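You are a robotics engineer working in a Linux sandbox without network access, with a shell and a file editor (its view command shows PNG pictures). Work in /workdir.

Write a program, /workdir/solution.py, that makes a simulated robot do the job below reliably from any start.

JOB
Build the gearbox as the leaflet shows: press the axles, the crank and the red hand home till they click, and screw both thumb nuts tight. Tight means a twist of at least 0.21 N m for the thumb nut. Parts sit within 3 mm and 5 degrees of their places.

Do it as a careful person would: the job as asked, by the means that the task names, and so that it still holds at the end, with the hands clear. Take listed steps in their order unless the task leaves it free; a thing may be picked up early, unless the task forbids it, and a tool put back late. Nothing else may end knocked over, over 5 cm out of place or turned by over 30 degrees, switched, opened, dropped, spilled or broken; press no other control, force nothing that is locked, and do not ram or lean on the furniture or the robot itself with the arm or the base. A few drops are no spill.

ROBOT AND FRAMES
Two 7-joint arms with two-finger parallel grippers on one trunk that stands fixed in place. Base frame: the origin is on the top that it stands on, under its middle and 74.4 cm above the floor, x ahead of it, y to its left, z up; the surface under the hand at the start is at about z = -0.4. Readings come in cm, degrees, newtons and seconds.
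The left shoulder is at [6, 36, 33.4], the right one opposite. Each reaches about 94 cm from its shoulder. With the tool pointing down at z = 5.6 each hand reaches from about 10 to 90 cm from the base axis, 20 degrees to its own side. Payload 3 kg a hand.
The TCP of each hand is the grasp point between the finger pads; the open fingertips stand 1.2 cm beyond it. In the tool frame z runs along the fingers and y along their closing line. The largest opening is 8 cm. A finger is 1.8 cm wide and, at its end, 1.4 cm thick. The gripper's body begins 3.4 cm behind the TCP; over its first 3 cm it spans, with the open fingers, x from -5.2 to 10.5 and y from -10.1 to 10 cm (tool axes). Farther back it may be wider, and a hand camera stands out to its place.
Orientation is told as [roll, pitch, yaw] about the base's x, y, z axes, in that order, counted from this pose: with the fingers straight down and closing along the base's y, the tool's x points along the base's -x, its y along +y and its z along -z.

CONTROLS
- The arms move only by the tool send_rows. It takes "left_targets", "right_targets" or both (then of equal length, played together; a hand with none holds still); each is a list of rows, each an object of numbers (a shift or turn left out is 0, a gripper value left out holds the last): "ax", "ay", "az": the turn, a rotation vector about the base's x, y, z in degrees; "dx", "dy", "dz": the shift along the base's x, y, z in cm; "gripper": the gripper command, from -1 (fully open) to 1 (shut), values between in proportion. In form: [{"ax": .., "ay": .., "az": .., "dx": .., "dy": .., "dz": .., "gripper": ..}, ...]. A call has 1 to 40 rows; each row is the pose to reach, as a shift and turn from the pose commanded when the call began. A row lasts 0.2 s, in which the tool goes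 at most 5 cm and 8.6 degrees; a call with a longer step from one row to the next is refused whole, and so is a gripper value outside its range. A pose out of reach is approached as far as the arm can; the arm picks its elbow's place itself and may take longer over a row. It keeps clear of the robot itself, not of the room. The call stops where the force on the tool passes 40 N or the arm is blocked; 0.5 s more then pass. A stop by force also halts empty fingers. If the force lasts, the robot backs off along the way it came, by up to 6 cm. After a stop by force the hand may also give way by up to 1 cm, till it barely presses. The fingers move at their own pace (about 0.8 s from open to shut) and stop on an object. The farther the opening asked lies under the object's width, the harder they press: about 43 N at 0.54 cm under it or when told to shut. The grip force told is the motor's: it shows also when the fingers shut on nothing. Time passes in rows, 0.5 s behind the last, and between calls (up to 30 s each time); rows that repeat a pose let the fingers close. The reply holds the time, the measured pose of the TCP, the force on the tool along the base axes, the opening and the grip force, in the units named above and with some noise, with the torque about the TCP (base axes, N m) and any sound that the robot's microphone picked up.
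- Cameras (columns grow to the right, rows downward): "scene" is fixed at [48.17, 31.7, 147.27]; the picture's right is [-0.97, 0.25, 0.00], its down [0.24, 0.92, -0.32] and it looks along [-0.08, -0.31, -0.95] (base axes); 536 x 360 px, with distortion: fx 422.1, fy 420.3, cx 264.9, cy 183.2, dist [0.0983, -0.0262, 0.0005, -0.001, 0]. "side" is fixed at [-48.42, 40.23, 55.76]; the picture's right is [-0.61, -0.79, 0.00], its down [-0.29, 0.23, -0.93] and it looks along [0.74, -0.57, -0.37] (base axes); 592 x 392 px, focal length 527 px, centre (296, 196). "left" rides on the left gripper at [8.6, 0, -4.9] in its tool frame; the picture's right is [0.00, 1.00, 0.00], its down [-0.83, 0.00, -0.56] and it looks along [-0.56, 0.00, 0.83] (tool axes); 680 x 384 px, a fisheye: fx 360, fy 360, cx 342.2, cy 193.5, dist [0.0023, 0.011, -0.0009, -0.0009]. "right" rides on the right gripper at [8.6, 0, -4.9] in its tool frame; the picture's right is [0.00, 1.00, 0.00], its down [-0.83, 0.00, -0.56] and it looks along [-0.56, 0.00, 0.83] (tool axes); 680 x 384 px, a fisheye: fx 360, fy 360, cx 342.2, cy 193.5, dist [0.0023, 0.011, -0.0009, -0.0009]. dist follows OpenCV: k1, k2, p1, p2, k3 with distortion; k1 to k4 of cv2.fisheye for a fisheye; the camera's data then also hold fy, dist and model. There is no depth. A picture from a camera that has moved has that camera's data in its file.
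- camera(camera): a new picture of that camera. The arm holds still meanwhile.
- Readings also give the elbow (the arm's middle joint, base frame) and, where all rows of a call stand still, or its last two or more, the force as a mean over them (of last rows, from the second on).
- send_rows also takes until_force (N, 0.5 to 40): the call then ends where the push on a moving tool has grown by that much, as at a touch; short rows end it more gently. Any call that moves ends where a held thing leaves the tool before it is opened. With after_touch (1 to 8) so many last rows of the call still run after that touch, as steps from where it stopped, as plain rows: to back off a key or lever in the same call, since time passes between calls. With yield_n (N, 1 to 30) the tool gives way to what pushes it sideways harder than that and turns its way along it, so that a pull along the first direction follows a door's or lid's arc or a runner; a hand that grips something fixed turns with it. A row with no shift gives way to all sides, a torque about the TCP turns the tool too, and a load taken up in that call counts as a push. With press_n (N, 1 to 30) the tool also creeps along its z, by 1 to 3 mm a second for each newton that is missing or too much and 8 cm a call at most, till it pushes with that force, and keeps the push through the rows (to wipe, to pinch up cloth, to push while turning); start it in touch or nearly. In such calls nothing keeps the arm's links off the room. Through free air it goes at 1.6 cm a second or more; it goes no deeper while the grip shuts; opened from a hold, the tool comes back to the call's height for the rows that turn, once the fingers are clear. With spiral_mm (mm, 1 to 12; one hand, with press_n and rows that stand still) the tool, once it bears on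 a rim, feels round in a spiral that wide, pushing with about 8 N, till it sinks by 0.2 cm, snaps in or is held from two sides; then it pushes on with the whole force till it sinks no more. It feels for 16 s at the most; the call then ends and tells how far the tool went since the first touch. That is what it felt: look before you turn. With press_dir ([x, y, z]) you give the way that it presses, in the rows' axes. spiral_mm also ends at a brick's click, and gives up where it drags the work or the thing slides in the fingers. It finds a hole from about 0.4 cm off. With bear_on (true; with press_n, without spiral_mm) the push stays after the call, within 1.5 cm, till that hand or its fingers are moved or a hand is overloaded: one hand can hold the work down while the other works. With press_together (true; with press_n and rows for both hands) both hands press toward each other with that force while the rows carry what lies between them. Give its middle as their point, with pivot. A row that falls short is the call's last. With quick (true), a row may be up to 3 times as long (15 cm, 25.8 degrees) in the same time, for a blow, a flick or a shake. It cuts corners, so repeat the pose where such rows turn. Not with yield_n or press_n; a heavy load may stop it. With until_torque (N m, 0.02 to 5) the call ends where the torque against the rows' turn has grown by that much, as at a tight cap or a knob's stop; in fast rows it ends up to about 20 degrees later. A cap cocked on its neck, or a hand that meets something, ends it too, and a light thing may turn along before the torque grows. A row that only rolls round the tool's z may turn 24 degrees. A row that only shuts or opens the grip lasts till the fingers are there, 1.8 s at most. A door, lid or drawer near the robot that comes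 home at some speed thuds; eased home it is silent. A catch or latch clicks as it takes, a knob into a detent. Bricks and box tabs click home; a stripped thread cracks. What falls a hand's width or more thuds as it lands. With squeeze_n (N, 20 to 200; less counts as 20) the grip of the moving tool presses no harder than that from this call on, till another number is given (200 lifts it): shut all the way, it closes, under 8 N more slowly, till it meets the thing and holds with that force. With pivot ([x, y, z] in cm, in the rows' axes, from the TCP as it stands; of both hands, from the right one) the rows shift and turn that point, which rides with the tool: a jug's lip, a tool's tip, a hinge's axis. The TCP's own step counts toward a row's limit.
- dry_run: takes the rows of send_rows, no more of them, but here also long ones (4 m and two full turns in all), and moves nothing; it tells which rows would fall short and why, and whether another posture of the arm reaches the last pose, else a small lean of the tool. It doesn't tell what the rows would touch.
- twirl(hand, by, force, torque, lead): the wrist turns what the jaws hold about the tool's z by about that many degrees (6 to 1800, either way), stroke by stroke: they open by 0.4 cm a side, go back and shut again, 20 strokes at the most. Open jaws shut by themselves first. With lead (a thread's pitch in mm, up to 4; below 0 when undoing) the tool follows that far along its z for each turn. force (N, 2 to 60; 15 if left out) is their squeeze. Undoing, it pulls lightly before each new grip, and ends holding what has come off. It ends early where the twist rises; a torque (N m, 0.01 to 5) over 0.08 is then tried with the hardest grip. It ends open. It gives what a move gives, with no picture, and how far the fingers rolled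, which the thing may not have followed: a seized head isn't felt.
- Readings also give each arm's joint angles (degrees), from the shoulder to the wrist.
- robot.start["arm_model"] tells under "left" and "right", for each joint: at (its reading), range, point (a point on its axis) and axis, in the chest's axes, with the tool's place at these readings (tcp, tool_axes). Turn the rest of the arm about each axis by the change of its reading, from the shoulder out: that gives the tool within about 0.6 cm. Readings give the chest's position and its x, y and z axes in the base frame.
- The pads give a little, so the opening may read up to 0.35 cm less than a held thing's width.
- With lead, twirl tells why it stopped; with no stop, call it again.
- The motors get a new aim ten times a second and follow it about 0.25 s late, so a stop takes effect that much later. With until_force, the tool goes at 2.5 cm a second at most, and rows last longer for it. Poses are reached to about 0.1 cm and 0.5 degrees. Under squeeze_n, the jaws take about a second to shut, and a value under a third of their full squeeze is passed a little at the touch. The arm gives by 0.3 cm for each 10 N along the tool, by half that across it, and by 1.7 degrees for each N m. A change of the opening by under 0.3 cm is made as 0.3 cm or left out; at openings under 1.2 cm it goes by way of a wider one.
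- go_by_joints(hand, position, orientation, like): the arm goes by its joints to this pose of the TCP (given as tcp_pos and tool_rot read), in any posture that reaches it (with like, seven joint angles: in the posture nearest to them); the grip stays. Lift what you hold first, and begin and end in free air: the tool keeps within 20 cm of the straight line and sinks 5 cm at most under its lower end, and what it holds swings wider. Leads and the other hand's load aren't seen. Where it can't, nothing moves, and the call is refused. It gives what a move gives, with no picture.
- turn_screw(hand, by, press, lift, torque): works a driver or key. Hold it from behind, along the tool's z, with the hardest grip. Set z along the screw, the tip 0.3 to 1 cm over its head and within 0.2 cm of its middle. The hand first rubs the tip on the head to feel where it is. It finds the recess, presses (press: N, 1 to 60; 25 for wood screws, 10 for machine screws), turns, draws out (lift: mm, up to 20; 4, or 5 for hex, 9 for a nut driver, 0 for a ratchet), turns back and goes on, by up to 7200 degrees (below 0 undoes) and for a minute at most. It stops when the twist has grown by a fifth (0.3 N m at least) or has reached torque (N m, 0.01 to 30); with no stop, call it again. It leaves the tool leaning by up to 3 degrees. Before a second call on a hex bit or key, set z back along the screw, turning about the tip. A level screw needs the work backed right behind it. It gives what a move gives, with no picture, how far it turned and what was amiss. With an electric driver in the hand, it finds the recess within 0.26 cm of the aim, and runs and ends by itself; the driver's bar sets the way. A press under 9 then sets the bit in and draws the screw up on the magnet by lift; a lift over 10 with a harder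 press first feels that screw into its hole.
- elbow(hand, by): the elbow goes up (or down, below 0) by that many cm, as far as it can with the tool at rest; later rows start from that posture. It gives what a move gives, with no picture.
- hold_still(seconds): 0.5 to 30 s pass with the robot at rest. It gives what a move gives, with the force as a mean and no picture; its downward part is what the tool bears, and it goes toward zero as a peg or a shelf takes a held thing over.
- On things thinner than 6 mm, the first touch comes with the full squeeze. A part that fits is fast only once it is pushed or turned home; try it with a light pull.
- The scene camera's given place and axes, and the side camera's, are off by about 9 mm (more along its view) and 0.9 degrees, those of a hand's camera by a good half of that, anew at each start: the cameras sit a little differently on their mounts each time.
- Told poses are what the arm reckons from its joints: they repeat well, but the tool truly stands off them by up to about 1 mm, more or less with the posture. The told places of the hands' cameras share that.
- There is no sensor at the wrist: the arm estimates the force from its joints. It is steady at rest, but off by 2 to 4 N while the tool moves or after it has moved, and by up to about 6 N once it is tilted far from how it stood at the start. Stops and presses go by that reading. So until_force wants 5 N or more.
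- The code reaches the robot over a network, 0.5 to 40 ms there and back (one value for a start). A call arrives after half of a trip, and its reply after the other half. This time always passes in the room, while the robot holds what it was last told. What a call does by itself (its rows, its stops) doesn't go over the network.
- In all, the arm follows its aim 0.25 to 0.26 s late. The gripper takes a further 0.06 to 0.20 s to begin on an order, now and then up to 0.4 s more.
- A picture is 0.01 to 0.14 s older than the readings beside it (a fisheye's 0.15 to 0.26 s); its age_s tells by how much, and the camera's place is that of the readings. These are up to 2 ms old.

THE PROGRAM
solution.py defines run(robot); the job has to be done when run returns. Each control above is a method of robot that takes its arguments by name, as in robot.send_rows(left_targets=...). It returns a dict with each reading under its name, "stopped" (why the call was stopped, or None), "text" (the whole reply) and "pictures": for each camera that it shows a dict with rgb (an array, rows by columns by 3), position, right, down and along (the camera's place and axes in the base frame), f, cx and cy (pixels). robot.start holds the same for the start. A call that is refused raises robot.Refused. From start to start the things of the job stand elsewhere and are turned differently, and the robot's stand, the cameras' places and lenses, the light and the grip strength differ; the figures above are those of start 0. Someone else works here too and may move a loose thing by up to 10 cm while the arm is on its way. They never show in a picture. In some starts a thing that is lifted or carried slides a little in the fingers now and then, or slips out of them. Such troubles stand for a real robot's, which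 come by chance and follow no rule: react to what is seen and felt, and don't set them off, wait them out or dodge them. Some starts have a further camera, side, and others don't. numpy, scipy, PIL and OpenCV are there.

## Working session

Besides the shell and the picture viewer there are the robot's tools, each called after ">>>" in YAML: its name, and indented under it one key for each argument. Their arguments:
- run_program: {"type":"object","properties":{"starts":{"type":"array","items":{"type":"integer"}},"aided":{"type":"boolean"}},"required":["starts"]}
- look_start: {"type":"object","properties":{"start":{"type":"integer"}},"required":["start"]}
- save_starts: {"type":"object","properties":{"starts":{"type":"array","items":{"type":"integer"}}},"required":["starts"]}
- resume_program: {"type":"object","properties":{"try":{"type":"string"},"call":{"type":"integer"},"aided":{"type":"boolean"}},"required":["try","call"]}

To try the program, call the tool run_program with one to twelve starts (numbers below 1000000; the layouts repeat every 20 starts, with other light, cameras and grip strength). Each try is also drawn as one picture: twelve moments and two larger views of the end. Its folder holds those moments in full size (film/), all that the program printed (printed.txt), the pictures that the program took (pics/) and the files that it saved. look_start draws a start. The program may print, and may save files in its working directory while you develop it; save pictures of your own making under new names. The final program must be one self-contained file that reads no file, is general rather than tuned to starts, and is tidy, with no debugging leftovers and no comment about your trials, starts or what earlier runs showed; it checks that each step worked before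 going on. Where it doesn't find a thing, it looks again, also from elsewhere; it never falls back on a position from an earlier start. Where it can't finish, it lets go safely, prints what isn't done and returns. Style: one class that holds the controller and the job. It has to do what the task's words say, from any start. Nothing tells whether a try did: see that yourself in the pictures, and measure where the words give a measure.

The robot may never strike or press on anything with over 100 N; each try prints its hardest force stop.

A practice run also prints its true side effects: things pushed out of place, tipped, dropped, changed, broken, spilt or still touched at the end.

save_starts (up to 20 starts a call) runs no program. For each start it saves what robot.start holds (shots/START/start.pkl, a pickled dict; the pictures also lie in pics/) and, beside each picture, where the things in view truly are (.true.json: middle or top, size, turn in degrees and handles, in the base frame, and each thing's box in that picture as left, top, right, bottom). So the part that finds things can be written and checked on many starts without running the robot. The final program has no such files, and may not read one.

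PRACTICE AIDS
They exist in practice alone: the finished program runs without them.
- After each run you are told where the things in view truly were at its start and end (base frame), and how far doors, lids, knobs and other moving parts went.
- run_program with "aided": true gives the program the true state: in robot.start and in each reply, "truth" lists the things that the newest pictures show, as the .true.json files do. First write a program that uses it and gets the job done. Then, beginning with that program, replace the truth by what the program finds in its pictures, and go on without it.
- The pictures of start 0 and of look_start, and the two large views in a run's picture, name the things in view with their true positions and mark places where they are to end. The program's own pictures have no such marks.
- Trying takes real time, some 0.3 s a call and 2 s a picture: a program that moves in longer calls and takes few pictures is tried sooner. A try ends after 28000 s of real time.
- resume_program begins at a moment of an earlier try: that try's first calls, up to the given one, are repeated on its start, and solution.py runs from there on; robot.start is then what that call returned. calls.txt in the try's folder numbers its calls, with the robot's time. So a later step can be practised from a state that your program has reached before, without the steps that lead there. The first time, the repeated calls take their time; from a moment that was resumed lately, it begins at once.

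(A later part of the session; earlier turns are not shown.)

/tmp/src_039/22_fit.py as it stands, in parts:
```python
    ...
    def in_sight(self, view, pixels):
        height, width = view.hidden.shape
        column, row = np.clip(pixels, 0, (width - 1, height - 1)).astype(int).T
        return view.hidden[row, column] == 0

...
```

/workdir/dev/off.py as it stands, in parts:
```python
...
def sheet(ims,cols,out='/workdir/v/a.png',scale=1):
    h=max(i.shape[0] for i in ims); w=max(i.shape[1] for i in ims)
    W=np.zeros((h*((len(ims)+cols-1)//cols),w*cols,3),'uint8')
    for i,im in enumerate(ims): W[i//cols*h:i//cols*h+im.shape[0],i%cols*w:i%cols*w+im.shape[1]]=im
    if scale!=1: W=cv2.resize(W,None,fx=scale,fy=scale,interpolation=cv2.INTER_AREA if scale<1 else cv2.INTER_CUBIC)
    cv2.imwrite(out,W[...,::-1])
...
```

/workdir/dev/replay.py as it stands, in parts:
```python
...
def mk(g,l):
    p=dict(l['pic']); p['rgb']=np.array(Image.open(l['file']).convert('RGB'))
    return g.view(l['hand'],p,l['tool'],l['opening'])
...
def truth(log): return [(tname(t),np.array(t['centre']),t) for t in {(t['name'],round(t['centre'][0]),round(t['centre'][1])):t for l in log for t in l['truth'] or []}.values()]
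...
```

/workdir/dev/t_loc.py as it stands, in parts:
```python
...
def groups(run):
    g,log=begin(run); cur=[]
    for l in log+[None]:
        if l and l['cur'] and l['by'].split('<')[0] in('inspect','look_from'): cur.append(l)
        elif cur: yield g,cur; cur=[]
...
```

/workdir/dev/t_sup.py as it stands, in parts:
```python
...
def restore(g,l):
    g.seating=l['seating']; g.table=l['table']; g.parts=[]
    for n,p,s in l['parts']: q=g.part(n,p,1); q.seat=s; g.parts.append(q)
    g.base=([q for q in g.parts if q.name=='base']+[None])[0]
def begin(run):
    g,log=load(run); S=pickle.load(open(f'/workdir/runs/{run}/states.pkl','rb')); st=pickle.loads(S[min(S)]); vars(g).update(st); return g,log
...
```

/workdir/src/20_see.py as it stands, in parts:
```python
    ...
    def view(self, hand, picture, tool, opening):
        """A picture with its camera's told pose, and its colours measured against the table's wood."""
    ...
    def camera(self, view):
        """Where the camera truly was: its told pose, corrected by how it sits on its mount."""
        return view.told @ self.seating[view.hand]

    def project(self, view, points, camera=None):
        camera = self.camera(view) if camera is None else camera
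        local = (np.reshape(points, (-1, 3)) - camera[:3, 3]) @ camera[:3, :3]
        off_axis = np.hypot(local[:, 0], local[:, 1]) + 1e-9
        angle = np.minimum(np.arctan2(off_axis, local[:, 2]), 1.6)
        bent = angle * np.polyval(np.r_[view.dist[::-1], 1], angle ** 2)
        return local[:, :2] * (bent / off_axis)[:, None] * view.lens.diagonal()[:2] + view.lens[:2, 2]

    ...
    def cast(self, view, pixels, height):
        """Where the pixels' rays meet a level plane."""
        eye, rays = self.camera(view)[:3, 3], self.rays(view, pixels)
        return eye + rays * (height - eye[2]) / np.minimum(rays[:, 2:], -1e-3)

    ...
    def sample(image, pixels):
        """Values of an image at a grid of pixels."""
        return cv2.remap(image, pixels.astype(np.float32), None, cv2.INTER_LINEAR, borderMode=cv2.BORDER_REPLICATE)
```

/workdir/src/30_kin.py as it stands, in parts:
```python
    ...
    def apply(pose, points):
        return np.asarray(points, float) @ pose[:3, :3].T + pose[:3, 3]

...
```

```bash
cd /workdir; for r in runs/041_*; do echo "== $r"; grep -E "^Setback|^Stopped|^The gear|^END|Traceback|DROP|located|Error" $r/printed.txt | cut -c1-150 | uniq -c | head -30; done
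```

```text
== runs/041_start12
      2 Setback: the arm did not get there.
      1   DROP axle [33. 32. 11.]
      1 Setback: the axle slipped.
      1   located axle [32.53 32.33  4.18] -> [34.96 39.09  1.5 ] up 0.0 belief 0.0
      1   DROP axle [29. 54. 14.]
      1 Setback: the axle slipped.
      1 Stopped: the axle is lost. Not done: axle, axle, axle, short collar, short collar, medium collar, tall collar, pinion, white gear, blue gear, green ge
      1 END t 668.3 real 812
== runs/041_start13
      1   DROP axle [29. 47. 15.]
      1 Setback: the axle slipped.
      1 Stopped: the axle is lost. Not done: axle, axle, axle, short collar, short collar, medium collar, tall collar, pinion, white gear, blue gear, green ge
      1 END t 536.4 real 790
== runs/041_start15
      1   DROP axle [23. 47. 11.]
      1 Setback: the axle slipped.
      1 Stopped: the axle is lost. Not done: axle, axle, axle, axle, short collar, short collar, medium collar, tall collar, pinion, white gear, blue gear, gr
      1 END t 519.4 real 677
== runs/041_start16
      1 Setback: the axle slipped.
      1   located holder [25.59 32.32 -0.88] -> [25.58 32.21 -0.88] up 1.0 belief 0.64
      1   located axle [26.03 30.09 -0.28] -> [25.85 30.27 -0.28] up 1.0 belief 0.57
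      1   DROP axle [36. 18. 14.]
      1 Setback: the axle slipped.
      1 Stopped: the axle is lost. Not done: axle, axle, axle, short collar, short collar, medium collar, tall collar, pinion, white gear, blue gear, green ge
      1 END t 680.7 real 820
== runs/041_start18
      1   DROP short collar [28. -7. 13.]
      1 Setback: the short collar slipped.
      1   located short collar [28.02 -7.57 11.01] -> [28.04 -7.65  7.92] up 1.0 belief 0.84
      1 Setback: the short collar is not where it was.
      1   located short collar [28.06 -7.45  7.96] -> [ 25.35 -10.16   2.54] up 0.0 belief 0.03
      1 Setback: the short collar did not go on.
      1   located short collar [ 42.   -20.    -0.08] -> [ 41.9  -19.64  -0.08] up 1.0 belief 0.67
      1   located base [ 28.2  -10.24  -0.08] -> [ 28.23 -10.24  -0.08] up 1.0 belief 0.97
      1 Setback: the fingers missed the short collar.
      1   located short collar [ 41.6  -19.9   -0.08] -> [ 41.87 -19.56  -0.08] up 1.0 belief 0.66
      1 Setback: the fingers missed the short collar.
      1   located short collar [ 41.1  -19.64  -0.08] -> [ 41.6  -20.04  -0.08] up 1.0 belief 0.72
      1 Setback: the short collar is not at its place.
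      1   located short collar [28.08 -7.46 13.92] -> [30.1  -9.35  2.68] up 0.0 belief 0.06
      1 Stopped: too many tries at the short collar. Not done: short collar, medium collar, tall collar, pinion, white gear, blue gear, green gear, sleeve, sl
      1 END t 1379.3 real 1784
== runs/041_start2
      1   DROP axle [ 29. -24.  11.]
      1 Setback: the axle slipped.
      1   located axle [ 29.42 -23.49   4.64] -> [ 29.3  -23.67   1.35] up 1.0 belief 0.49
      1   DROP medium collar [ 47. -43.   8.]
      1 Setback: the medium collar slipped.
      1   located medium collar [ 46.43 -43.15   6.02] -> [ 46.41 -43.11  -0.4 ] up 1.0 belief 0.22
      1 Setback: the white gear slipped.
      1   located white gear [ 19.22 -64.31   6.36] -> [ 26.91 -61.2   -0.4 ] up 1.0 belief 0.06
      1   DROP blue gear [47.  5.  6.]
      1 Setback: the blue gear slipped.
      1   located blue gear [47.26  5.27  2.53] -> [47.1   4.95 -0.41] up 1.0 belief 0.91
      1   DROP sleeve [ 53. -34.   8.]
      1 Setback: the sleeve slipped.
      1   located sleeve [ 52.77 -34.04   2.6 ] -> [ 52.17 -35.46   0.71] up 0.0 belief 0.07
      1 Setback: the nut did not come tight.
      1 The gearbox is built.
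      1 END t 2451.5 real 4822
== runs/041_start21
      1   DROP axle [51. 25. 19.]
      1 Setback: the axle slipped.
      1   located axle [55.34 25.38 14.35] -> [42.28 24.66 -0.38] up 0.0 belief 0.03
      1 Setback: the white gear slipped.
      1   located white gear [12.82 -7.01  2.18] -> [13.79 -9.68 -0.84] up 1.0 belief 0.36
      1 Setback: the green gear slipped.
      1   located green gear [ 43.12 -25.61  -0.81] -> [ 43.08 -25.69  -0.81] up 1.0 belief 0.92
      1 Setback: the sleeve slipped.
      1   located sleeve [ 10.78 -15.67   2.18] -> [12.84 -8.4   0.29] up 0.0 belief 0.02
      1   DROP sleeve [ 12. -13.   8.]
      1 Setback: the sleeve slipped.
      1   located sleeve [12.84 -8.4   7.32] -> [12.89 -8.42  0.29] up 0.0 belief 0.73
      1 Setback: the sleeve slipped.
      1   located sleeve [ 36.89 -25.73  13.43] -> [ 36.65 -18.07   0.26] up 0.0 belief 0.21
      1   DROP bridge [28. -3. 15.]
      1 Setback: the bridge slipped.
      1   located bridge [28.71  2.67 13.09] -> [28.76  2.7   6.56] up 1.0 belief 0.84
      1 Setback: the base is not where it was.
      1   located base [28.7   2.68 -0.79] -> [28.7   2.69 -0.79] up 1.0 belief 0.9
      1   DROP nut [30. 17. 15.]
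      1 Setback: the nut slipped.
      1   located nut [29.81 17.15 13.01] -> [29.82 17.02  9.16] up 1.0 belief 0.93
      1 Setback: the fingers missed the crank.
      1   located crank [10.92 26.13  0.31] -> [10.99 26.19  0.31] up 0.0 belief 0.89
      1 Setback: the fingers missed the crank.
      1   located crank [10.93 26.09  0.31] -> [10.97 26.17  0.31] up 0.0 belief 0.92
      1 Setback: the fingers missed the crank.
      1   located crank [10.9  26.12  0.31] -> [10.99 26.17  0.31] up 0.0 belief 0.91
      1 Setback: the fingers missed the crank.
      1   located crank [10.93 26.16  0.31] -> [10.98 26.17  0.31] up 0.0 belief 0.91
== runs/041_start41
      1   DROP axle [24. 68. 11.]
      1 Setback: the axle slipped.
      1   located axle [23.59 67.66  5.01] -> [23.51 67.56  0.5 ] up 1.0 belief 0.67
      1   DROP axle [34. 42. 13.]
      1 Setback: the axle slipped.
      1   located axle [33.75 42.78  6.55] -> [38.85 42.68  1.26] up 0.22 belief 0.21
      1   DROP short collar [19. -9.  8.]
      1 Setback: the short collar slipped.
      1   located short collar [18.6  -9.29  6.36] -> [17.38 -6.68 -0.07] up 1.0 belief 0.92
      1   DROP medium collar [34.  8.  8.]
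      1 Setback: the medium collar slipped.
      1   located medium collar [33.89  7.83  6.34] -> [32.72  7.71  0.8 ] up 0.0 belief 0.06
      1 Setback: the fingers missed the tall collar.
      1   located tall collar [15.39  3.68 -0.08] -> [23.1   7.44 -0.14] up 1.0 belief 0.0
      1   DROP ring [28. -7.  5.]
      1 Setback: the ring slipped.
      1   located ring [28.02 -7.44  3.  ] -> [27.89 -7.48 -0.05] up 1.0 belief 0.89
      1   DROP nut [29. 47. 15.]
      1 Setback: the nut slipped.
      1   located nut [28.67 47.16 13.69] -> [28.63 47.03  9.88] up 1.0 belief 0.8
      1   DROP nut [43. 52. 13.]
      1 Setback: the nut slipped.
      1   located nut [43.34 51.38 11.02] -> [52.59 48.52 -0.08] up 1.0 belief 0.0
      1 Setback: the red hand slipped.
      1   located red hand [50.06 10.38  6.78] -> [43.67 22.84  1.58] up -1.0 belief 0.0
      1 Setback: the red hand slipped.
      1   located red hand [43.67 22.84  1.58] -> [43.83 22.74  1.58] up -1.0 belief 0.91
      1 Setback: the red hand is not where it was.
      1   located red hand [44.   18.    2.42] -> [41.38 21.37  1.6 ] up -1.0 belief 0.01
      1 Setback: the red hand is not where it was.
== runs/041_start5
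      1   DROP axle [19. 58. 11.]
      1 Setback: the axle slipped.
      1   located axle [18.66 57.81  4.47] -> [18.64 57.89 -0.02] up 1.0 belief 0.81
      1   DROP axle [38. 60. 12.]
      1 Setback: the axle slipped.
      1   located axle [39.78 61.01  5.99] -> [16.92 45.4  -0.18] up 0.0 belief 0.11
      1 Setback: the fingers missed the short collar.
      1   located short collar [ 33.46 -16.27  -0.6 ] -> [ 42.47 -14.87  -0.59] up 1.0 belief 0.0
      1   DROP short collar [23. 25.  7.]
      1 Setback: the short collar slipped.
      1   located short collar [22.76 25.15  5.82] -> [24.17 24.36 -0.59] up 1.0 belief 0.0
      1   DROP sleeve [31.  7. 19.]
      1 Setback: the sleeve slipped.
      1   located sleeve [30.4   6.95 13.21] -> [30.4   6.96  1.41] up 1.0 belief 0.79
      1   DROP crank [49. 62.  7.]
      1 Setback: the crank slipped.
      1   located crank [50.21 60.79  6.09] -> [47.59 61.22  0.51] up 0.0 belief 0.01
      1   DROP red hand [46. -4.  4.]
      1 Setback: the red hand slipped.
      1   located red hand [45.65 -4.48  2.36] -> [44.22 -5.7  -0.58] up 1.0 belief 0.09
      1 The gearbox is built.
      1 END t 1940.8 real 3476
== runs/041_start6
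      1   DROP axle [29.  9. 12.]
      1 Setback: the axle slipped.
      1   located axle [27.9   6.03  6.18] -> [33.79 10.61  0.38] up 0.0 belief 0.11
      1   DROP axle [34.  0.  8.]
      1 Setback: the axle slipped.
      1   located axle [32.75  0.    1.88] -> [33.82  0.24  0.36] up 0.0 belief 0.36
      1   DROP tall collar [29. -4. 10.]
      1 Setback: the tall collar slipped.
      1   located tall collar [28.83 -5.    7.02] -> [30.44 -8.86  0.9 ] up 0.0 belief 0.0
      1   DROP green gear [16.  5. 15.]
      1 Setback: the green gear slipped.
      1   located green gear [15.79  4.94 11.14] -> [15.61  4.75  5.21] up 1.0 belief 0.87
      1   DROP ring [16.  5. 15.]
      1 Setback: the ring slipped.
      1   located ring [15.7   4.82 13.52] -> [15.65  4.82  8.36] up 1.0 belief 0.91
      1   DROP nut [51. 16.  5.]
      1 Setback: the nut slipped.
      1   located nut [50.65 16.44  3.07] -> [50.6  16.39  0.01] up 1.0 belief 0.97
      1   DROP crank [41. 18.  7.]
      1 Setback: the crank slipped.
      1   located crank [41.91 19.28  5.59] -> [44.79 16.13  1.09] up 0.0 belief 0.09
      1 Setback: the red hand is not where it was.
      1   located red hand [42.35  0.78  0.03] -> [50.65  1.29 -0.  ] up 1.0 belief 0.0
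      1   DROP red hand [33.  7. 16.]
      1 Setback: the red hand slipped.
      1   located red hand [32.6   6.97 14.14] -> [34.78 -0.49  1.11] up 0.0 belief 0.0
      1 The gearbox is built.
      1 END t 2196.3 real 4157
```

```bash
cd /workdir && cat dev/t_loc.py dev/t_sup.py dev/seq.py dev/lg.sh; for r in 15 16 13 12; do echo == $r; grep -A60 "DROP" runs/041_start$r/printed.txt | grep -E "look|DROP" | head -12; done
```

```text
from t_sup import *
from multiprocessing import Pool
def groups(run):
    g,log=begin(run); cur=[]
    for l in log+[None]:
        if l and l['cur'] and l['by'].split('<')[0] in('inspect','look_from'): cur.append(l)
        elif cur: yield g,cur; cur=[]
def one(a):
    run,*names=a.split(','); out=[]; ims=[]
    for g,L in groups(run):
        name=L[0]['cur']
        if names and name not in names and str(L[0]['n']) not in names: continue
        restore(g,L[-1]); V=[mk(g,l) for l in L]; t=time.time()
        g.parts=[p for p in g.parts if p.name!=name or p.seat is not None or g.holders_of(p.pose)]
        T=[c for n,c,_ in truth(L) if n==name]; C=[]
        for c in sorted(g.candidates(V,name,True),key=lambda p:-p.belief):
            if c.belief>.45 and not g.claimed(g.middle(c),c.kind,C): C.append(c)
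        out.append(f"\n {L[0]['n']}({len(V)}v {time.time()-t:.0f}s) {name}:")
        for c in C[:4]:
            m=g.middle(c); ok=any(np.linalg.norm(m-x)<1.3 for x in T); out.append(f'{c.belief:.2f}{"T"*ok}@{m[0]:.0f},{m[1]:.0f},{m[2]-g.table:.1f}')
            ims.append(crop(g,g.nearest_views(V,m,1)[0],c.kind.shape,c.pose,128,None,10,f"{L[0]['n']} {c.belief:.2f}{'T'*ok}"))
    return run+' '.join(out),ims
if __name__=='__main__':
    R=Pool(2).map(one,sys.argv[1:],1)
    for r in R: print(r[0])
    sheet([i for r in R for i in r[1]][:50],10,'/workdir/v/b.png')
from replay import *
def restore(g,l):
    g.seating=l['seating']; g.table=l['table']; g.parts=[]
    for n,p,s in l['parts']: q=g.part(n,p,1); q.seat=s; g.parts.append(q)
    g.base=([q for q in g.parts if q.name=='base']+[None])[0]
def begin(run):
    g,log=load(run); S=pickle.load(open(f'/workdir/runs/{run}/states.pkl','rb')); st=pickle.loads(S[min(S)]); vars(g).update(st); return g,log
if __name__=='__main__':
  g,log=begin(sys.argv[1])
  for l in log:
    if l['by'].startswith('sight_base') and l['n']<int(sys.argv[2]):
        restore(g,l); v=mk(g,l); B=g.base.pose; sh=g.shape(g.base.kind,B); t=time.time()
        if l['held'] is not None: sh['cover']=sh.get('cover',[])+[g.apply(np.linalg.inv(B)@l['tool']@l['held'],s) for s in g.solids(g.kinds[l['cur']].shape)]
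        sp=(0.3,0.3,0.1,0,0,0.7); P0=g.fit([v],g.base.kind.shape,B,sp,(6,3,2)); P=g.fit([v],sh,B,sp,(6,3,2)); t=time.time()-t
        def tr(d):
            Q=P@g.pose(d); return g.support(v,sh,g.fit([v],sh,Q,sp,(6,3,2)))
        print(l['n'],l['cur'],l['held'] is not None,g.difference(P,P0)[[0,1,5]].round(2),round(g.support(v,sh,P),2),np.round([tr(d) for d in ((1,0,0),(-2,0,0),(5.45,0,0),(0,1,0),(0,-3,0))],2),f'{t:.1f}s')
from replay import *
run=sys.argv[1]; ns=[int(x) for x in sys.argv[2].split(',')]
g,log=load(run); ims=[]
x0,x1=(170,510) if len(sys.argv)<4 else (0,680)
for l in log:
    if l['n'] in ns or (len(ns)==2 and ns[0]<=l['n']<=ns[1]):
        im=np.array(Image.open(l['file']).convert('RGB'))[::-1,::-1][:,x0:x1].copy()
        im=np.clip(im*(110/max(im.mean(),20)),0,255).astype('uint8')
        cv2.putText(im,f"{l['n']} {l['cur']}",(2,378),0,.45,(255,255,255)); ims.append(im)
sheet(ims,4 if x0 else 2)
#!/bin/sh
# lg.sh RUN FROM TO
awk -v a=$2 -v b=$3 '/^    #/{n=substr($1,2)+0} n>=a&&n<=b' /workdir/runs/$1/printed.txt | sed "s/  */ /g; s/\[ /[/g; s/ \]/]/g; s/{.until_force.: /u/; s/the force on the tool changed[^{]*/PUSH/; s/the torque grew[^{]*/TORQUE/; s/'//g; s/ send / /" | cut -c1-150
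== 15
  DROP axle [23. 47. 11.]
    #104 look ([22.3, 46.7, 3.5], 165.0, 0, [-0.2, 7.3])
    #107 look ([22.3, 46.7, 3.5], 165.0, 0, [-0.2, 7.3])
    #110 look ([22.7, 38.7, 3.5], -178.0, 0, [-0.2, 7.3])
    #113 look ([22.7, 38.7, 3.5], -178.0, 0, [-0.2, 7.3])
    #116 look ([22.7, 38.7, 3.5], -178.0, 0, [-0.2, 7.3])
    #119 look ([22.7, 38.7, 3.5], -178.0, 0, [-0.2, 7.3])
    #122 look ([22.3, 46.7, 3.5], 165.0, 0, [-0.2, 7.3])
    #125 look ([22.5, 42.7, 3.5], -178.0, 0, [-0.2, 7.3])
    #128 look ([22.3, 46.7, 3.5], 165.0, 0, [-0.2, 7.3])
    #131 look ([22.3, 46.7, 3.5], 165.0, 0, [-0.2, 7.3])
    #134 look ([22.3, 46.7, 3.5], 165.0, 0, [-0.2, 7.3])
== 16
  DROP axle [36. 18. 14.]
    #209 look ([36.0, 18.2, 2.9], 139.0, 0, [-0.8, 6.7])
    #212 look ([36.0, 18.2, 2.9], 139.0, 0, [-0.8, 6.7])
    #216 look ([36.0, 18.2, 2.9], 139.0, 0, [-0.8, 6.7])
    #219 look ([36.0, 18.2, 2.9], 139.0, 0, [-0.8, 6.7])
    #222 look ([36.0, 18.2, 2.9], 139.0, 0, [-0.8, 6.7])
    #225 look ([36.0, 18.2, 2.9], 139.0, 0, [-0.8, 6.7])
    #228 look ([24.6, 38.2, 3.5], -171.0, 0, [-0.2, 7.3])
    #231 look ([24.6, 38.2, 3.5], -171.0, 0, [-0.2, 7.3])
    #234 look ([24.6, 38.2, 3.5], -171.0, 0, [-0.2, 7.3])
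    #237 look ([24.6, 38.2, 3.5], -171.0, 0, [-0.2, 7.3])
    #240 look ([24.6, 38.2, 3.5], -171.0, 0, [-0.2, 7.3])
== 13
  DROP axle [29. 47. 15.]
    #127 look ([28.8, 46.7, 6.4], -173.0, 0, [2.6, 10.1])
    #130 look ([28.8, 46.7, 6.4], -173.0, 0, [2.6, 10.1])
    #133 look ([28.8, 46.7, 6.4], -173.0, 0, [2.6, 10.1])
    #136 look ([20.3, -2.5, 4.4], 99.0, 1, [0.6, 8.2])
    #139 look ([27.3, 41.9, 4.2], -173.0, 0, [0.4, 7.9])
    #142 look ([27.3, 41.9, 4.2], -173.0, 0, [0.4, 7.9])
    #145 look ([28.8, 46.7, 6.4], -173.0, 0, [2.6, 10.1])
    #148 look ([28.8, 46.7, 6.4], -173.0, 0, [2.6, 10.1])
    #151 look ([28.8, 46.7, 6.4], -173.0, 0, [2.6, 10.1])
    #154 look ([28.8, 46.7, 6.4], -173.0, 0, [2.6, 10.1])
    #157 look ([28.8, 46.7, 6.4], -173.0, 0, [2.6, 10.1])
== 12
  DROP axle [33. 32. 11.]
    #147 look ([33.9, 35.5, 1.5], 164.0, 90, [1.1, 1.9])
    #150 look ([33.9, 35.5, 1.5], 164.0, 90, [1.1, 1.9])
    #153 look ([33.9, 35.5, 1.5], 164.0, 90, [1.1, 1.9])
    #156 look ([33.9, 35.5, 1.5], 164.0, 90, [1.1, 1.9])
    #159 look ([33.9, 35.5, 1.5], 164.0, 90, [1.1, 1.9])
    #162 look ([33.9, 35.5, 1.5], 164.0, 90, [1.1, 1.9])
    #166 look ([27.8, 57.2, 3.4], 177.0, 0, [-0.3, 7.2])
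    #175 look ([32.5, 32.4, 7.9], 114.0, 0, [4.1, 11.6])
    #199 look ([27.5, 53.1, 3.4], 177.0, 0, [-0.3, 7.2])
  DROP axle [29. 54. 14.]
    #212 look ([28.5, 54.0, 5.6], 176.0, 0, [1.9, 9.4])
```

```bash
cd /workdir/dev && cat replay.py && cat > /tmp/s1.py <<'E'
import sys; sys.path.insert(0,'/workdir/dev')
from t_sup import *
ims=[]
for run,ns,c in (('041_start15',(104,107,110),(22.3,46.7,-.2)),('041_start16',(209,212,216),(36,18.2,-.8)),('041_start13',(127,130,133),(28.8,46.7,2.6)),('041_start12',(212,215,218),(28.5,54,1.9))):
    g,log=begin(run)
    for l in log:
        if l['n'] in ns:
            restore(g,l); v=mk(g,l); p=g.project(v,np.add(c,(0,0,3.7)))[0].astype(int)
            im=np.pad(v.rgb,((100,100),(100,100),(0,0)))[p[1]+10:p[1]+190,p[0]+10:p[0]+190]
            im=cv2.resize(im[::-1,::-1],(300,300),interpolation=cv2.INTER_CUBIC); ims.append(np.clip(im*(120/im.mean()),0,255).astype('uint8'))
sheet(ims,3)
E
python3 /tmp/s1.py
```

```text
from off import *
import os,json
from PIL import Image
def load(run,cls=None):
    start,log=pickle.load(open(f'/workdir/runs/{run}/log.pkl','rb'))
    rb=Rb(); rb.start=start; g=(cls or GearboxBuilder)(rb)
    pics=sorted((f for f in glob.glob(f'/workdir/runs/{run}/pics/*.png') if not os.path.basename(f).startswith('000')),key=lambda f:int(os.path.basename(f).split('_')[0]))
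    assert len(pics)>=len(log),(len(pics),len(log))
    for l,f in zip(log,pics[len(pics)-len(log):]): l['file']=f
    return g,log
def mk(g,l):
    p=dict(l['pic']); p['rgb']=np.array(Image.open(l['file']).convert('RGB'))
    return g.view(l['hand'],p,l['tool'],l['opening'])
def state(run,n=None):
    g,log=load(run); S=pickle.load(open(f'/workdir/runs/{run}/states.pkl','rb')); n=n or min(S)
    st=pickle.loads(S[n]); k=st.pop('left'); vars(g).update(st); g.steps=g.steps[-k:]
    for p in g.parts: p.kind=g.kinds[p.name]
    g.state=dict(g.state); g.widen_room(g.free)
    for h in g.HANDS: g.state[h+'_joint angles']=g.rest_posture(h)
    return g,log
SURV=sorted(os.path.basename(d) for d in glob.glob('/workdir/runs/02[78]_start*'))
TN={'gearbox base':'base','short brass collar':'short collar','medium brass collar':'medium collar','tall brass collar':'tall collar','input pinion':'pinion','output gear':'green gear','pillar sleeve':'sleeve','wooden bridge':'bridge','scale ring':'ring','steel axle':'axle','thumb nut':'nut','indicator hand':'red hand','crank':'crank','axle holder':'holder','leaflet':'leaflet'}
def tname(t): return TN.get(t['name']) or ('white gear' if t['size'][2]>4 else 'blue gear')
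def truth(log): return [(tname(t),np.array(t['centre']),t) for t in {(t['name'],round(t['centre'][0]),round(t['centre'][1])):t for l in log for t in l['truth'] or []}.values()]
def report(g,T):
    out=[]
    for name,c,t in T:
        d=min([g.apart(p.pose[:3,3],c) for p in g.parts if p.name==name]+[99])
        if d>.45: out.append(f'{name}@{c[:2].round()} {d:.1f}')
    out+=[f'lack {n}' for n in ('nut','crank','red hand','holder') if g.lacking(n)]
    return out,[f'{p.name} {p.belief:.2f}' for p in g.parts if p.belief<.5 and p.name!='axle']
def layout(run):
    g,log=state(run)
    g.parts=[r for r in pickle.load(open('/workdir/data/id.pkl','rb')) if r[0]==run][0][1]
    g.parts=[g.part(p.name,p.pose,p.belief) for p in g.parts]
    g.base=[p for p in g.parts if p.name=='base'][0]
    g.steps=[SimpleNamespace(name=n,x=x,entry=e,home=h,how=w) for n,x,e,h,w in g.STEPS]
    return g
```

View /workdir/v/a.png

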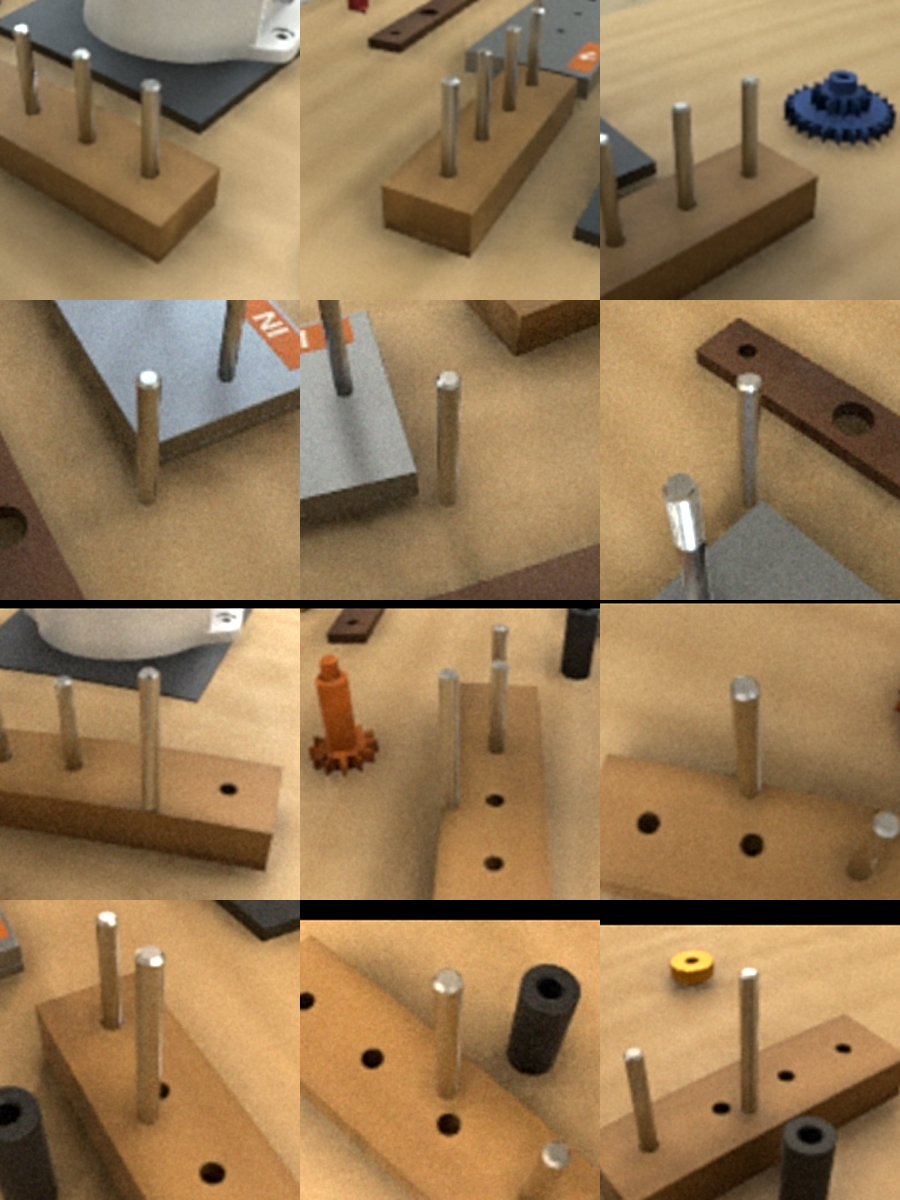

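```bash
cd /workdir/dev && cat > /tmp/s2.py <<'E'
import sys; sys.path.insert(0,'/workdir/dev')
from t_sup import *
def streaks(self,view,tops,T=.05):
    across=np.cross(tops-self.camera(view)[:3,3],(0,0,1)); across/=np.linalg.norm(across,axis=1)[:,None]
    grid=tops[:,None,None]-np.linspace(.5,4.2,24)[:,None,None]*(0,0,1)+np.linspace(-.6,.6,9)[:,None]*across[:,None,None]
    px=self.project(view,grid)
    light=self.sample(view.tint[...,2],px.reshape(len(tops),-1,2)).reshape(-1,4,6,9)
    st=light[...,2:]-light[...,:-2]
    st=np.abs(st.mean(2))-st.std(2)
    s=np.clip(np.minimum(st[...,:2].max(-1),st[...,-2:].max(-1))/T,0,1).mean(1)
    s2=np.clip(st[...,:2].max(-1)/T/1.6,0,1).mean(1)/2+np.clip(st[...,-2:].max(-1)/T/1.6,0,1).mean(1)/2
    return (s+s2)/2*self.in_sight(view,self.project(view,tops))
ims=[]
for run,ns,c in (('041_start15',(104,107,110),(22.3,46.7,-.2)),('041_start16',(209,212,216),(36,18.2,-.8)),('041_start13',(127,130,133),(28.8,46.7,2.6)),('041_start12',(212,215,218),(28.5,54,1.9))):
    g,log=begin(run); S=[]
    G=np.array(list(product(np.arange(-6,6.01,.15),repeat=2))); t=time.time()
    tops=np.c_[G+c[:2],np.full(len(G),g.table+7.45)]
    for l in log:
        if l['n'] in ns:
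            restore(g,l); v=mk(g,l); S.append(streaks(g,v,tops))
    S.append(np.mean(S,0)); print(run,time.time()-t,end=' ')
    M=S[-1].copy()
    for k in range(4):
        i=M.argmax(); print(G[i].round(2),M[i].round(2),end=' | '); M[np.hypot(*(G-G[i]).T)<1]=0
    print()
    for s in S: ims.append(cv2.resize(np.dstack([s.reshape(81,81)*255]*3).astype('uint8'),(243,243),interpolation=0))
sheet(ims,4)
E
python3 /tmp/s2.py
```

```text
041_start15 0.4959986209869385 [ 0.   -4.05] 0.93 | [0.15 0.  ] 0.92 | [-0.45 -3.15] 0.66 | [-0.45  0.9 ] 0.65 | 
041_start16 0.37581372261047363 [-5.4 -2.7] 1.0 | [-0.15  0.  ] 0.98 | [-4.95 -1.8 ] 0.94 | [-6.  -3.6] 0.81 | 
041_start13 0.36704158782958984 [-1.35 -4.8 ] 0.91 | [-0.6  0. ] 0.88 | [0.6  0.45] 0.77 | [-5.25 -1.5 ] 0.74 | 
041_start12 0.3678302764892578 [-1.2  -4.95] 1.0 | [0.   0.15] 0.97 | [ 2.7 -2.4] 0.82 | [-1.95 -4.2 ] 0.79 | 
```

View /workdir/v/a.png

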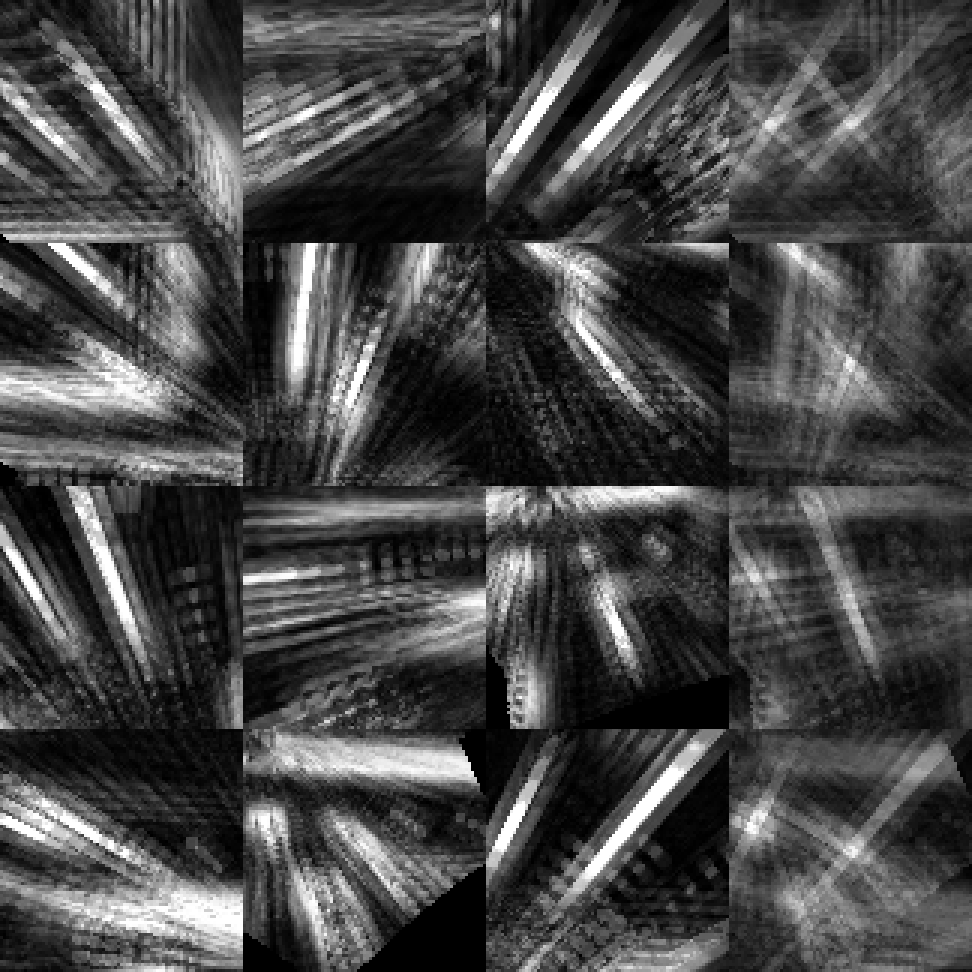

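```bash
cd /workdir/dev && cat > /tmp/s2.py <<'E'
import sys; sys.path.insert(0,'/workdir/dev')
from t_sup import *
from t_loc import groups
from multiprocessing import Pool
def upright(self,view,tops,T=.05):
    sight=tops-self.camera(view)[:3,3]
    across=np.cross(sight,(0,0,1)); across/=np.linalg.norm(across,axis=1)[:,None]
    up=np.cross(across,sight); up/=np.linalg.norm(up,axis=1)[:,None]
    spine=np.concatenate([(tops+.7*up)[:,None],tops[:,None],tops[:,None]-np.linspace(.6,4.2,20)[:,None]*(0,0,1)],1)
    px=self.project(view,spine[:,:,None]+np.linspace(-.64,.64,9)[:,None]*across[:,None,None]).reshape(len(tops),-1,2)
    tint=self.sample(view.tint,px).reshape(-1,22,9,3)
    cap=tint[:,1,3:6].mean(1)
    grey=np.clip((-.5*cap[:,0]-.85*cap[:,1])/.22,0,1)
    around=tint[:,(0,1,1),(4,0,8)]
    apart=np.clip(np.linalg.norm(around-cap[:,None],axis=2)/.2,0,1).mean(1)
    light=tint[:,2:,:,2].reshape(-1,4,5,9)
    st=light[...,2:]-light[...,:-2]
    st=np.abs(st.mean(2))-st.std(2)
    s=np.clip(np.minimum(st[...,:2].max(-1),st[...,-2:].max(-1))/T,0,1).mean(1)
    return np.array([grey,apart,s])*self.in_sight(view,self.project(view,tops))
def one(run):
  out=''
  for g,L in groups(run):
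    if not L[0]['by'].startswith('inspect<recover'): continue
    L=L[:3]; restore(g,L[-1]); V=[mk(g,l) for l in L]
    T=[np.r_[c[:2],t['foot_top_z'][1]] for n,c,t in truth(L) if n=='axle' and t['tilt']<10]
    c=np.mean([g.cast(v,np.array([340,150]),g.table+2)[0] for v in V],0)
    if L[0]['cur']!='axle': continue
    G=np.array(list(product(np.arange(-7,7.01,.25),np.arange(-7,7.01,.25),(0,.7,1.35,2,3)))); t=time.time()
    tops=G+(*c[:2],g.table+7.45)
    S=np.array([upright(g,v,tops) for v in V]); M=(np.sqrt(S[:,0]*S[:,1])*(.3+.7*S[:,2])).mean(0)
    out+=f"\n{run} {L[0]['n']} {len(V)}v {time.time()-t:.0f}s "
    for k in range(5):
        i=M.argmax(); d=min([tops[i]-x for x in T]+[np.full(3,99)],key=np.linalg.norm)
        st=min(g.apart(tops[i],g.apply(g.base.pose,(x,0,0))) for x in g.STUDS)<1.2
        out+=f"{M[i]:.2f}"+(f"T{np.linalg.norm(d[:2]):.1f},{d[2]:.1f}" if np.linalg.norm(d[:2])<1 else 'S' if st else '')+' | '; M[np.hypot(*(G-G[i]).T[:2])<1.4]=0
  return out
print(''.join(Pool(2).map(one,[os.path.basename(d) for d in sorted(glob.glob('/workdir/runs/041_*'))]+['039_start18','039_start41'],1)))
E
OMP_NUM_THREADS=1 python3 /tmp/s2.py
```

```text
(no output)
```

```bash
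cd /workdir/dev && sed -i "s/startswith('inspect<recover')/startswith('inspect<locate')/" /tmp/s2.py && OMP_NUM_THREADS=1 python3 /tmp/s2.py
```

```text
041_start12 147 3v 1s 0.72S | 0.60 | 0.55 | 0.54 | 0.50 | 
041_start12 212 3v 1s 1.00 | 0.77T0.2,0.2 | 0.49 | 0.38 | 0.37 | 
041_start13 127 3v 1s 0.83T0.2,0.2 | 0.47 | 0.43 | 0.36 | 0.34 | 
041_start15 104 3v 1s 0.92T0.1,0.1 | 0.87T0.1,0.1 | 0.59 | 0.57 | 0.50 | 
041_start16 173 3v 1s 1.00T0.1,0.0 | 0.88T0.1,0.0 | 0.85T0.1,0.0 | 0.53 | 0.52 | 
041_start16 209 3v 1s 1.00T0.2,-0.1 | 0.98S | 0.67 | 0.66 | 0.65 | 
041_start2 114 3v 1s 0.85 | 0.84S | 0.56 | 0.55 | 0.55 | 
041_start21 177 3v 1s 0.48 | 0.46 | 0.44 | 0.40 | 0.37 | 
041_start41 171 3v 1s 0.88T0.0,0.1 | 0.88T0.2,0.1 | 0.50 | 0.42 | 0.38 | 
041_start41 220 3v 1s 0.96S | 0.84T0.3,-0.1 | 0.79 | 0.62 | 0.60 | 
041_start5 129 3v 1s 0.95T0.1,0.1 | 0.95T0.2,0.1 | 0.49 | 0.43 | 0.43 | 
041_start5 203 3v 1s 0.42 | 0.41 | 0.40 | 0.38 | 0.37 | 
041_start6 168 3v 1s 0.75T0.4,-0.1 | 0.59 | 0.53 | 0.48 | 0.45 | 
041_start6 231 3v 1s 0.53 | 0.51 | 0.45 | 0.43 | 0.41 | 
039_start18 233 3v 1s 0.65 | 0.58 | 0.56 | 0.53 | 0.50 | 
039_start18 536 3v 1s 0.99T0.1,-0.2 | 0.96T0.4,-0.0 | 0.78 | 0.65 | 0.61 | 
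039_start18 834 3v 1s 0.34 | 0.34 | 0.33 | 0.33 | 0.33 | 
039_start41 169 3v 1s 0.83T0.2,0.1 | 0.49 | 0.46 | 0.38 | 0.36 | 
039_start41 235 3v 1s 0.99T0.2,0.0 | 0.96T0.1,-0.1 | 0.57 | 0.54 | 0.53 | 
039_start41 249 3v 1s 0.89T0.2,-0.1 | 0.88T0.3,0.0 | 0.61 | 0.59 | 0.55 | 
039_start41 537 3v 1s 0.46 | 0.43 | 0.42 | 0.39 | 0.38 | 
039_start41 591 3v 1s 0.49 | 0.48 | 0.44 | 0.42 | 0.42 | 
039_start41 643 3v 1s 0.90S | 0.69 | 0.61 | 0.60 | 0.60S | 
039_start41 684 3v 1s 0.92T0.2,-0.1 | 0.88 | 0.67 | 0.62 | 0.60 | 
039_start41 770 3v 1s 0.98T0.3,-0.1 | 0.89 | 0.62 | 0.59 | 0.57 | 
```

```bash
cd /workdir && grep -n -A400 "DROP short" runs/041_start18/printed.txt | grep -vE " (send|go_b) " | cut -c1-130 | head -60
```

```text
290:  DROP short collar [28. -7. 13.]
291-Setback: the short collar slipped.
297-    #269 look ([28.0, -7.7, 8.3], 1.0, 23, [7.4, 9.2])
299-    #272 look ([28.0, -7.7, 8.3], 1.0, 23, [7.4, 9.2])
301-    #275 look ([28.0, -7.7, 8.3], 1.0, 23, [7.4, 9.2])
302-  located short collar [28.02 -7.57 11.01] -> [28.04 -7.65  7.92] up 1.0 belief 0.84
303-  pick short collar right [28.04 -7.65  7.92] tilt 0 w 1.8 cost 0.02 [ 52. -13.  -0. 163.  -0.  30.  64.]
306-    #279 look ([28.0, -7.7, 8.3], 1.0, 23, [7.4, 9.2])
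307-  agree pick 0.82
313-  picked: op 1.85 held [-0.   -0.    1.39]
315-    #287 look ([28.0, -7.6, 11.4], 15.0, 23, [10.5, 12.3])
316-    #287 support 0.92
364-  pick short collar right [28.06 -7.49  7.96] tilt 0 w 1.8 cost 0.01 [ 52. -13.  -0. 163.  -0.  30.  50.]
367-    #338 look ([28.1, -7.5, 8.3], 35.0, 40, [7.1, 9.4])
368-  agree pick 0.74
374-  picked: op 1.71 held [-0.02  0.    1.31]
376-    #346 look ([28.0, -7.5, 11.3], 50.0, 40, [10.2, 12.5])
377-    #346 support 0.92
423-  pick short collar right [28.12 -7.61  7.93] tilt 0 w 1.8 cost 0.01 [ 52. -13.  -0. 163.  -0.  30.  34.]
426-    #395 look ([28.0, -7.7, 8.2], 52.0, 44, [7.0, 9.4])
427-  agree pick 0.71
433-  picked: op 1.68 held [ 0.04 -0.    1.38]
435-    #403 look ([28.0, -7.5, 11.3], 67.0, 44, [10.1, 12.5])
436-    #403 support 0.87
481-  pick short collar right [27.95 -7.28  7.92] tilt 0 w 1.8 cost 0.01 [ 53. -13.   0. 163.   0.  30.  20.]
484-    #451 look ([27.9, -7.4, 8.2], 65.0, 44, [7.1, 9.4])
485-  agree pick 0.7
491-  picked: op 1.71 held [-0.03  0.    1.36]
493-    #459 look ([28.0, -7.6, 11.2], 85.0, 44, [10.0, 12.4])
494-    #459 support 0.85
537-  pick short collar right [27.97 -7.32  7.97] tilt 0 w 1.8 cost 0.01 [ 53. -13.   0. 163.   0.  30.   5.]
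540-    #505 look ([27.9, -7.5, 8.2], 85.0, 46, [7.0, 9.5])
541-  agree pick 0.7
547-  picked: op 1.68 held [-0.02  0.    1.34]
549-    #513 look ([28.1, -7.5, 11.2], 85.0, 46, [10.0, 12.5])
550-    #513 support 0.87
596-  pick short collar right [28.07 -7.43  7.96] tilt 0 w 1.8 cost 0.01 [ 52. -13.  -0. 163.  -0.  30.   5.]
599-    #562 look ([28.0, -7.5, 8.2], 86.0, 48, [7.0, 9.5])
600-  agree pick 0.7
606-  picked: op 1.68 held [0.02 0.   1.34]
608-    #570 look ([28.1, -7.5, 11.3], 72.0, 48, [10.1, 12.6])
609-    #570 support 0.89
650-  pick short collar right [28.06 -7.45  7.96] tilt 0 w 1.8 cost 0.01 [ 52. -13.   0. 163.   0.  30.  19.]
653-    #614 look ([24.9, -10.0, 2.4], -179.0, 180, [1.9, 2.9])
654-  agree pick 0.0
655-Setback: the short collar is not where it was.
658-    #618 look ([24.9, -10.0, 2.4], -179.0, 180, [1.9, 2.9])
660-    #621 look ([24.9, -10.0, 2.4], -179.0, 180, [1.9, 2.9])
662-    #624 look ([27.7, -2.1, 2.4], 7.0, 0, [1.9, 2.9])
668-    #631 look ([24.9, -10.0, 2.4], -179.0, 180, [1.9, 2.9])
670-    #634 look ([24.9, -10.0, 2.4], -179.0, 180, [1.9, 2.9])
672-    #637 look ([24.9, -10.0, 2.4], -179.0, 180, [1.9, 2.9])
673-  located short collar [28.06 -7.45  7.96] -> [ 25.35 -10.16   2.54] up 0.0 belief 0.03
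674-  pick short collar right [ 25.35 -10.16   2.54] tilt 41 w 1.8 cost 4.12 [159.  24. -78. 161. -27.  33. -43.]
681-    #645 look ([24.9, -10.0, 2.4], -179.0, 180, [1.9, 2.9])
682-  agree pick 0.4
690-  picked: op 1.65 held [0.56 0.   1.7 ]
```

```bash
cd /workdir && grep -A900 "DROP short" runs/041_start18/printed.txt | grep -vE " (send|go_b) |support" | cut -c1-130 | sed -n 55,100p; echo; grep -n -B4 -A2 "passed\|40 N\|blocked" runs/041_start21/printed.txt | cut -c1-170 | head -40
```

```text
  agree pick 0.89
  picked: op 1.85 held [0.02 0.   1.35]
    #672 look ([28.3, -7.4, 11.9], -56.0, 90, [10.9, 13.0])
Setback: the short collar did not go on.
  put down short collar [ 42.   -20.    -0.08] 1.0
    #749 look ([41.8, -19.7, 0.8], -74.0, 90, [-0.2, 1.9])
    #752 look ([41.8, -19.7, 0.8], -74.0, 90, [-0.2, 1.9])
    #755 look ([41.8, -19.7, 0.8], -74.0, 90, [-0.2, 1.9])
  located short collar [ 42.   -20.    -0.08] -> [ 41.9  -19.64  -0.08] up 1.0 belief 0.67
    #758 look ([41.8, -19.7, 0.8], -74.0, 90, [-0.2, 1.9])
    #761 look ([27.7, -2.1, 2.4], 7.0, 0, [1.9, 2.9])
    #764 look ([41.8, -19.7, 0.8], -74.0, 90, [-0.2, 1.9])
  located base [ 28.2  -10.24  -0.08] -> [ 28.23 -10.24  -0.08] up 1.0 belief 0.97
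  pick short collar left [ 41.9  -19.64  -0.08] tilt 20 w 1.8 cost 0.42 [58. 53. -1. 72. -1. 75. -2.]
    #771 look ([41.8, -19.7, 0.8], -74.0, 90, [-0.2, 1.9])
  agree pick 0.59
Setback: the fingers missed the short collar.
    #783 look ([41.5, -19.7, 0.8], 120.0, 90, [-0.1, 1.8])
    #786 look ([41.5, -19.7, 0.8], 120.0, 90, [-0.1, 1.8])
    #789 look ([41.5, -19.7, 0.8], 120.0, 90, [-0.1, 1.8])
  located short collar [ 41.6  -19.9   -0.08] -> [ 41.87 -19.56  -0.08] up 1.0 belief 0.66
  pick short collar right [ 41.87 -19.56  -0.08] tilt 0 w 1.8 cost 0.03 [  25.    7.   -0.  157.   -0.   16. -110.]
    #793 look ([41.5, -19.7, 0.8], 120.0, 90, [-0.1, 1.8])
  agree pick 0.67
Setback: the fingers missed the short collar.
    #803 look ([41.5, -20.1, 0.8], -45.0, 90, [-0.3, 1.9])
    #806 look ([41.5, -20.1, 0.8], -45.0, 90, [-0.3, 1.9])
    #809 look ([41.5, -20.1, 0.8], -45.0, 90, [-0.3, 1.9])
  located short collar [ 41.1  -19.64  -0.08] -> [ 41.6  -20.04  -0.08] up 1.0 belief 0.72
  pick short collar right [ 41.6  -20.04  -0.08] tilt 0 w 1.8 cost 0.04 [ 24.   7.  -0. 158.  -0.  15.  -6.]
    #813 look ([41.5, -20.1, 0.8], -45.0, 90, [-0.3, 1.9])
  agree pick 0.89
  picked: op 1.82 held [ 0.02 -0.    1.36]
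    #821 look ([28.0, -7.8, 12.0], 3.0, 90, [10.9, 13.1])
    #889 look ([30.1, -8.9, 2.8], -12.0, 90, [1.6, 4.0])
  agree settle 0.0
    #893 look ([30.1, -8.9, 2.8], -12.0, 90, [1.6, 4.0])
    #896 look ([30.1, -8.9, 2.8], -12.0, 90, [1.6, 4.0])
    #899 look ([30.1, -8.9, 2.8], -12.0, 90, [1.6, 4.0])
Setback: the short collar is not at its place.
    #902 look ([30.1, -8.9, 2.8], -12.0, 90, [1.6, 4.0])
    #905 look ([30.1, -8.9, 2.8], -12.0, 90, [1.6, 4.0])
    #908 look ([30.1, -8.9, 2.8], -12.0, 90, [1.6, 4.0])
    #911 look ([30.1, -8.9, 2.8], -12.0, 90, [1.6, 4.0])
    #914 look ([30.1, -8.9, 2.8], -12.0, 90, [1.6, 4.0])
    #917 look ([30.1, -8.9, 2.8], -12.0, 90, [1.6, 4.0])

69-    #88 support 0.95
70-    #89 l send {'until_force': 7} [28.7   2.68  3.38] [ -0.1   0.1 130.8] F [-0.2 -0.5 -2.2] Tz 0.17 op 0.0 29.0  
71-    #90 l send {'until_force': 7} [28.77  2.65  2.4 ] [ -0.1   0.  130.8] F [-0.1 -0.4 -1.1] Tz 0.14 op 0.0 28.9 the force on the tool changed by as much as was asked 
72-    #91 l send  [28.73  2.66  2.66] [ -0.1   0.1 130.8] F [ 0.  -0.9 -1.7] Tz -0.03 op 0.0 29.3  
73:    #92 l send {'until_force': 7} [28.75  2.66  2.41] [  0.    0.1 130.8] F [-0.9  0.7 -0.3] Tz 0.16 op 0.0 0.0 the force on the tool passed its limit at 40 N (the rea
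74-    #93 l send  [28.7   2.73  6.94] [ -0.1   0.2 130.8] F [-1.8 -1.2  1.4] Tz -0.15 op 0.0 0.0  
75-  feel 0 2.0 -> 0.014
--
876-    #839 REFUSED go_by_joints it found no way there; nothing moved
877-    #840 l send  [ 27.64 -30.62   9.4 ] [  -0.5    2.9 -116.9] F [-1.2  0.  -2.1] Tz 0.1 op 4.86 41.2  
878-    #841 l send  [ 32.59 -19.11  12.99] [  0.7   1.5 -74.7] F [-3.  -0.9 -0.4] Tz -0.04 op 4.86 40.6  
879-    #842 l send  [ 33.76 -15.99  14.05] [  0.    0.  -63.8] F [-2.2 -0.9  0. ] Tz 0.03 op 4.86 41.0  
880:    #843 l go_b  [ 25.8  -14.07   8.73] [  1.9   6.5 -74.7] F [-1.9 -0.8  4.4] Tz 0.07 op 4.86 40.6 the force on the tool passed its limit at 68 N (the readings are f
881-    #844 l go_b  [ 33.82 -15.99  14.01] [  0.1   0.2 -63.7] F [-2.6 -0.7 -1.1] Tz 0.03 op 4.86 41.3  
882-    #845 l go_b  [40.56 -2.62  9.18] [ -1.5  12.8 -87.7] F [-0.5 -0.8 -0.8] Tz 0.01 op 4.86 41.1  
```

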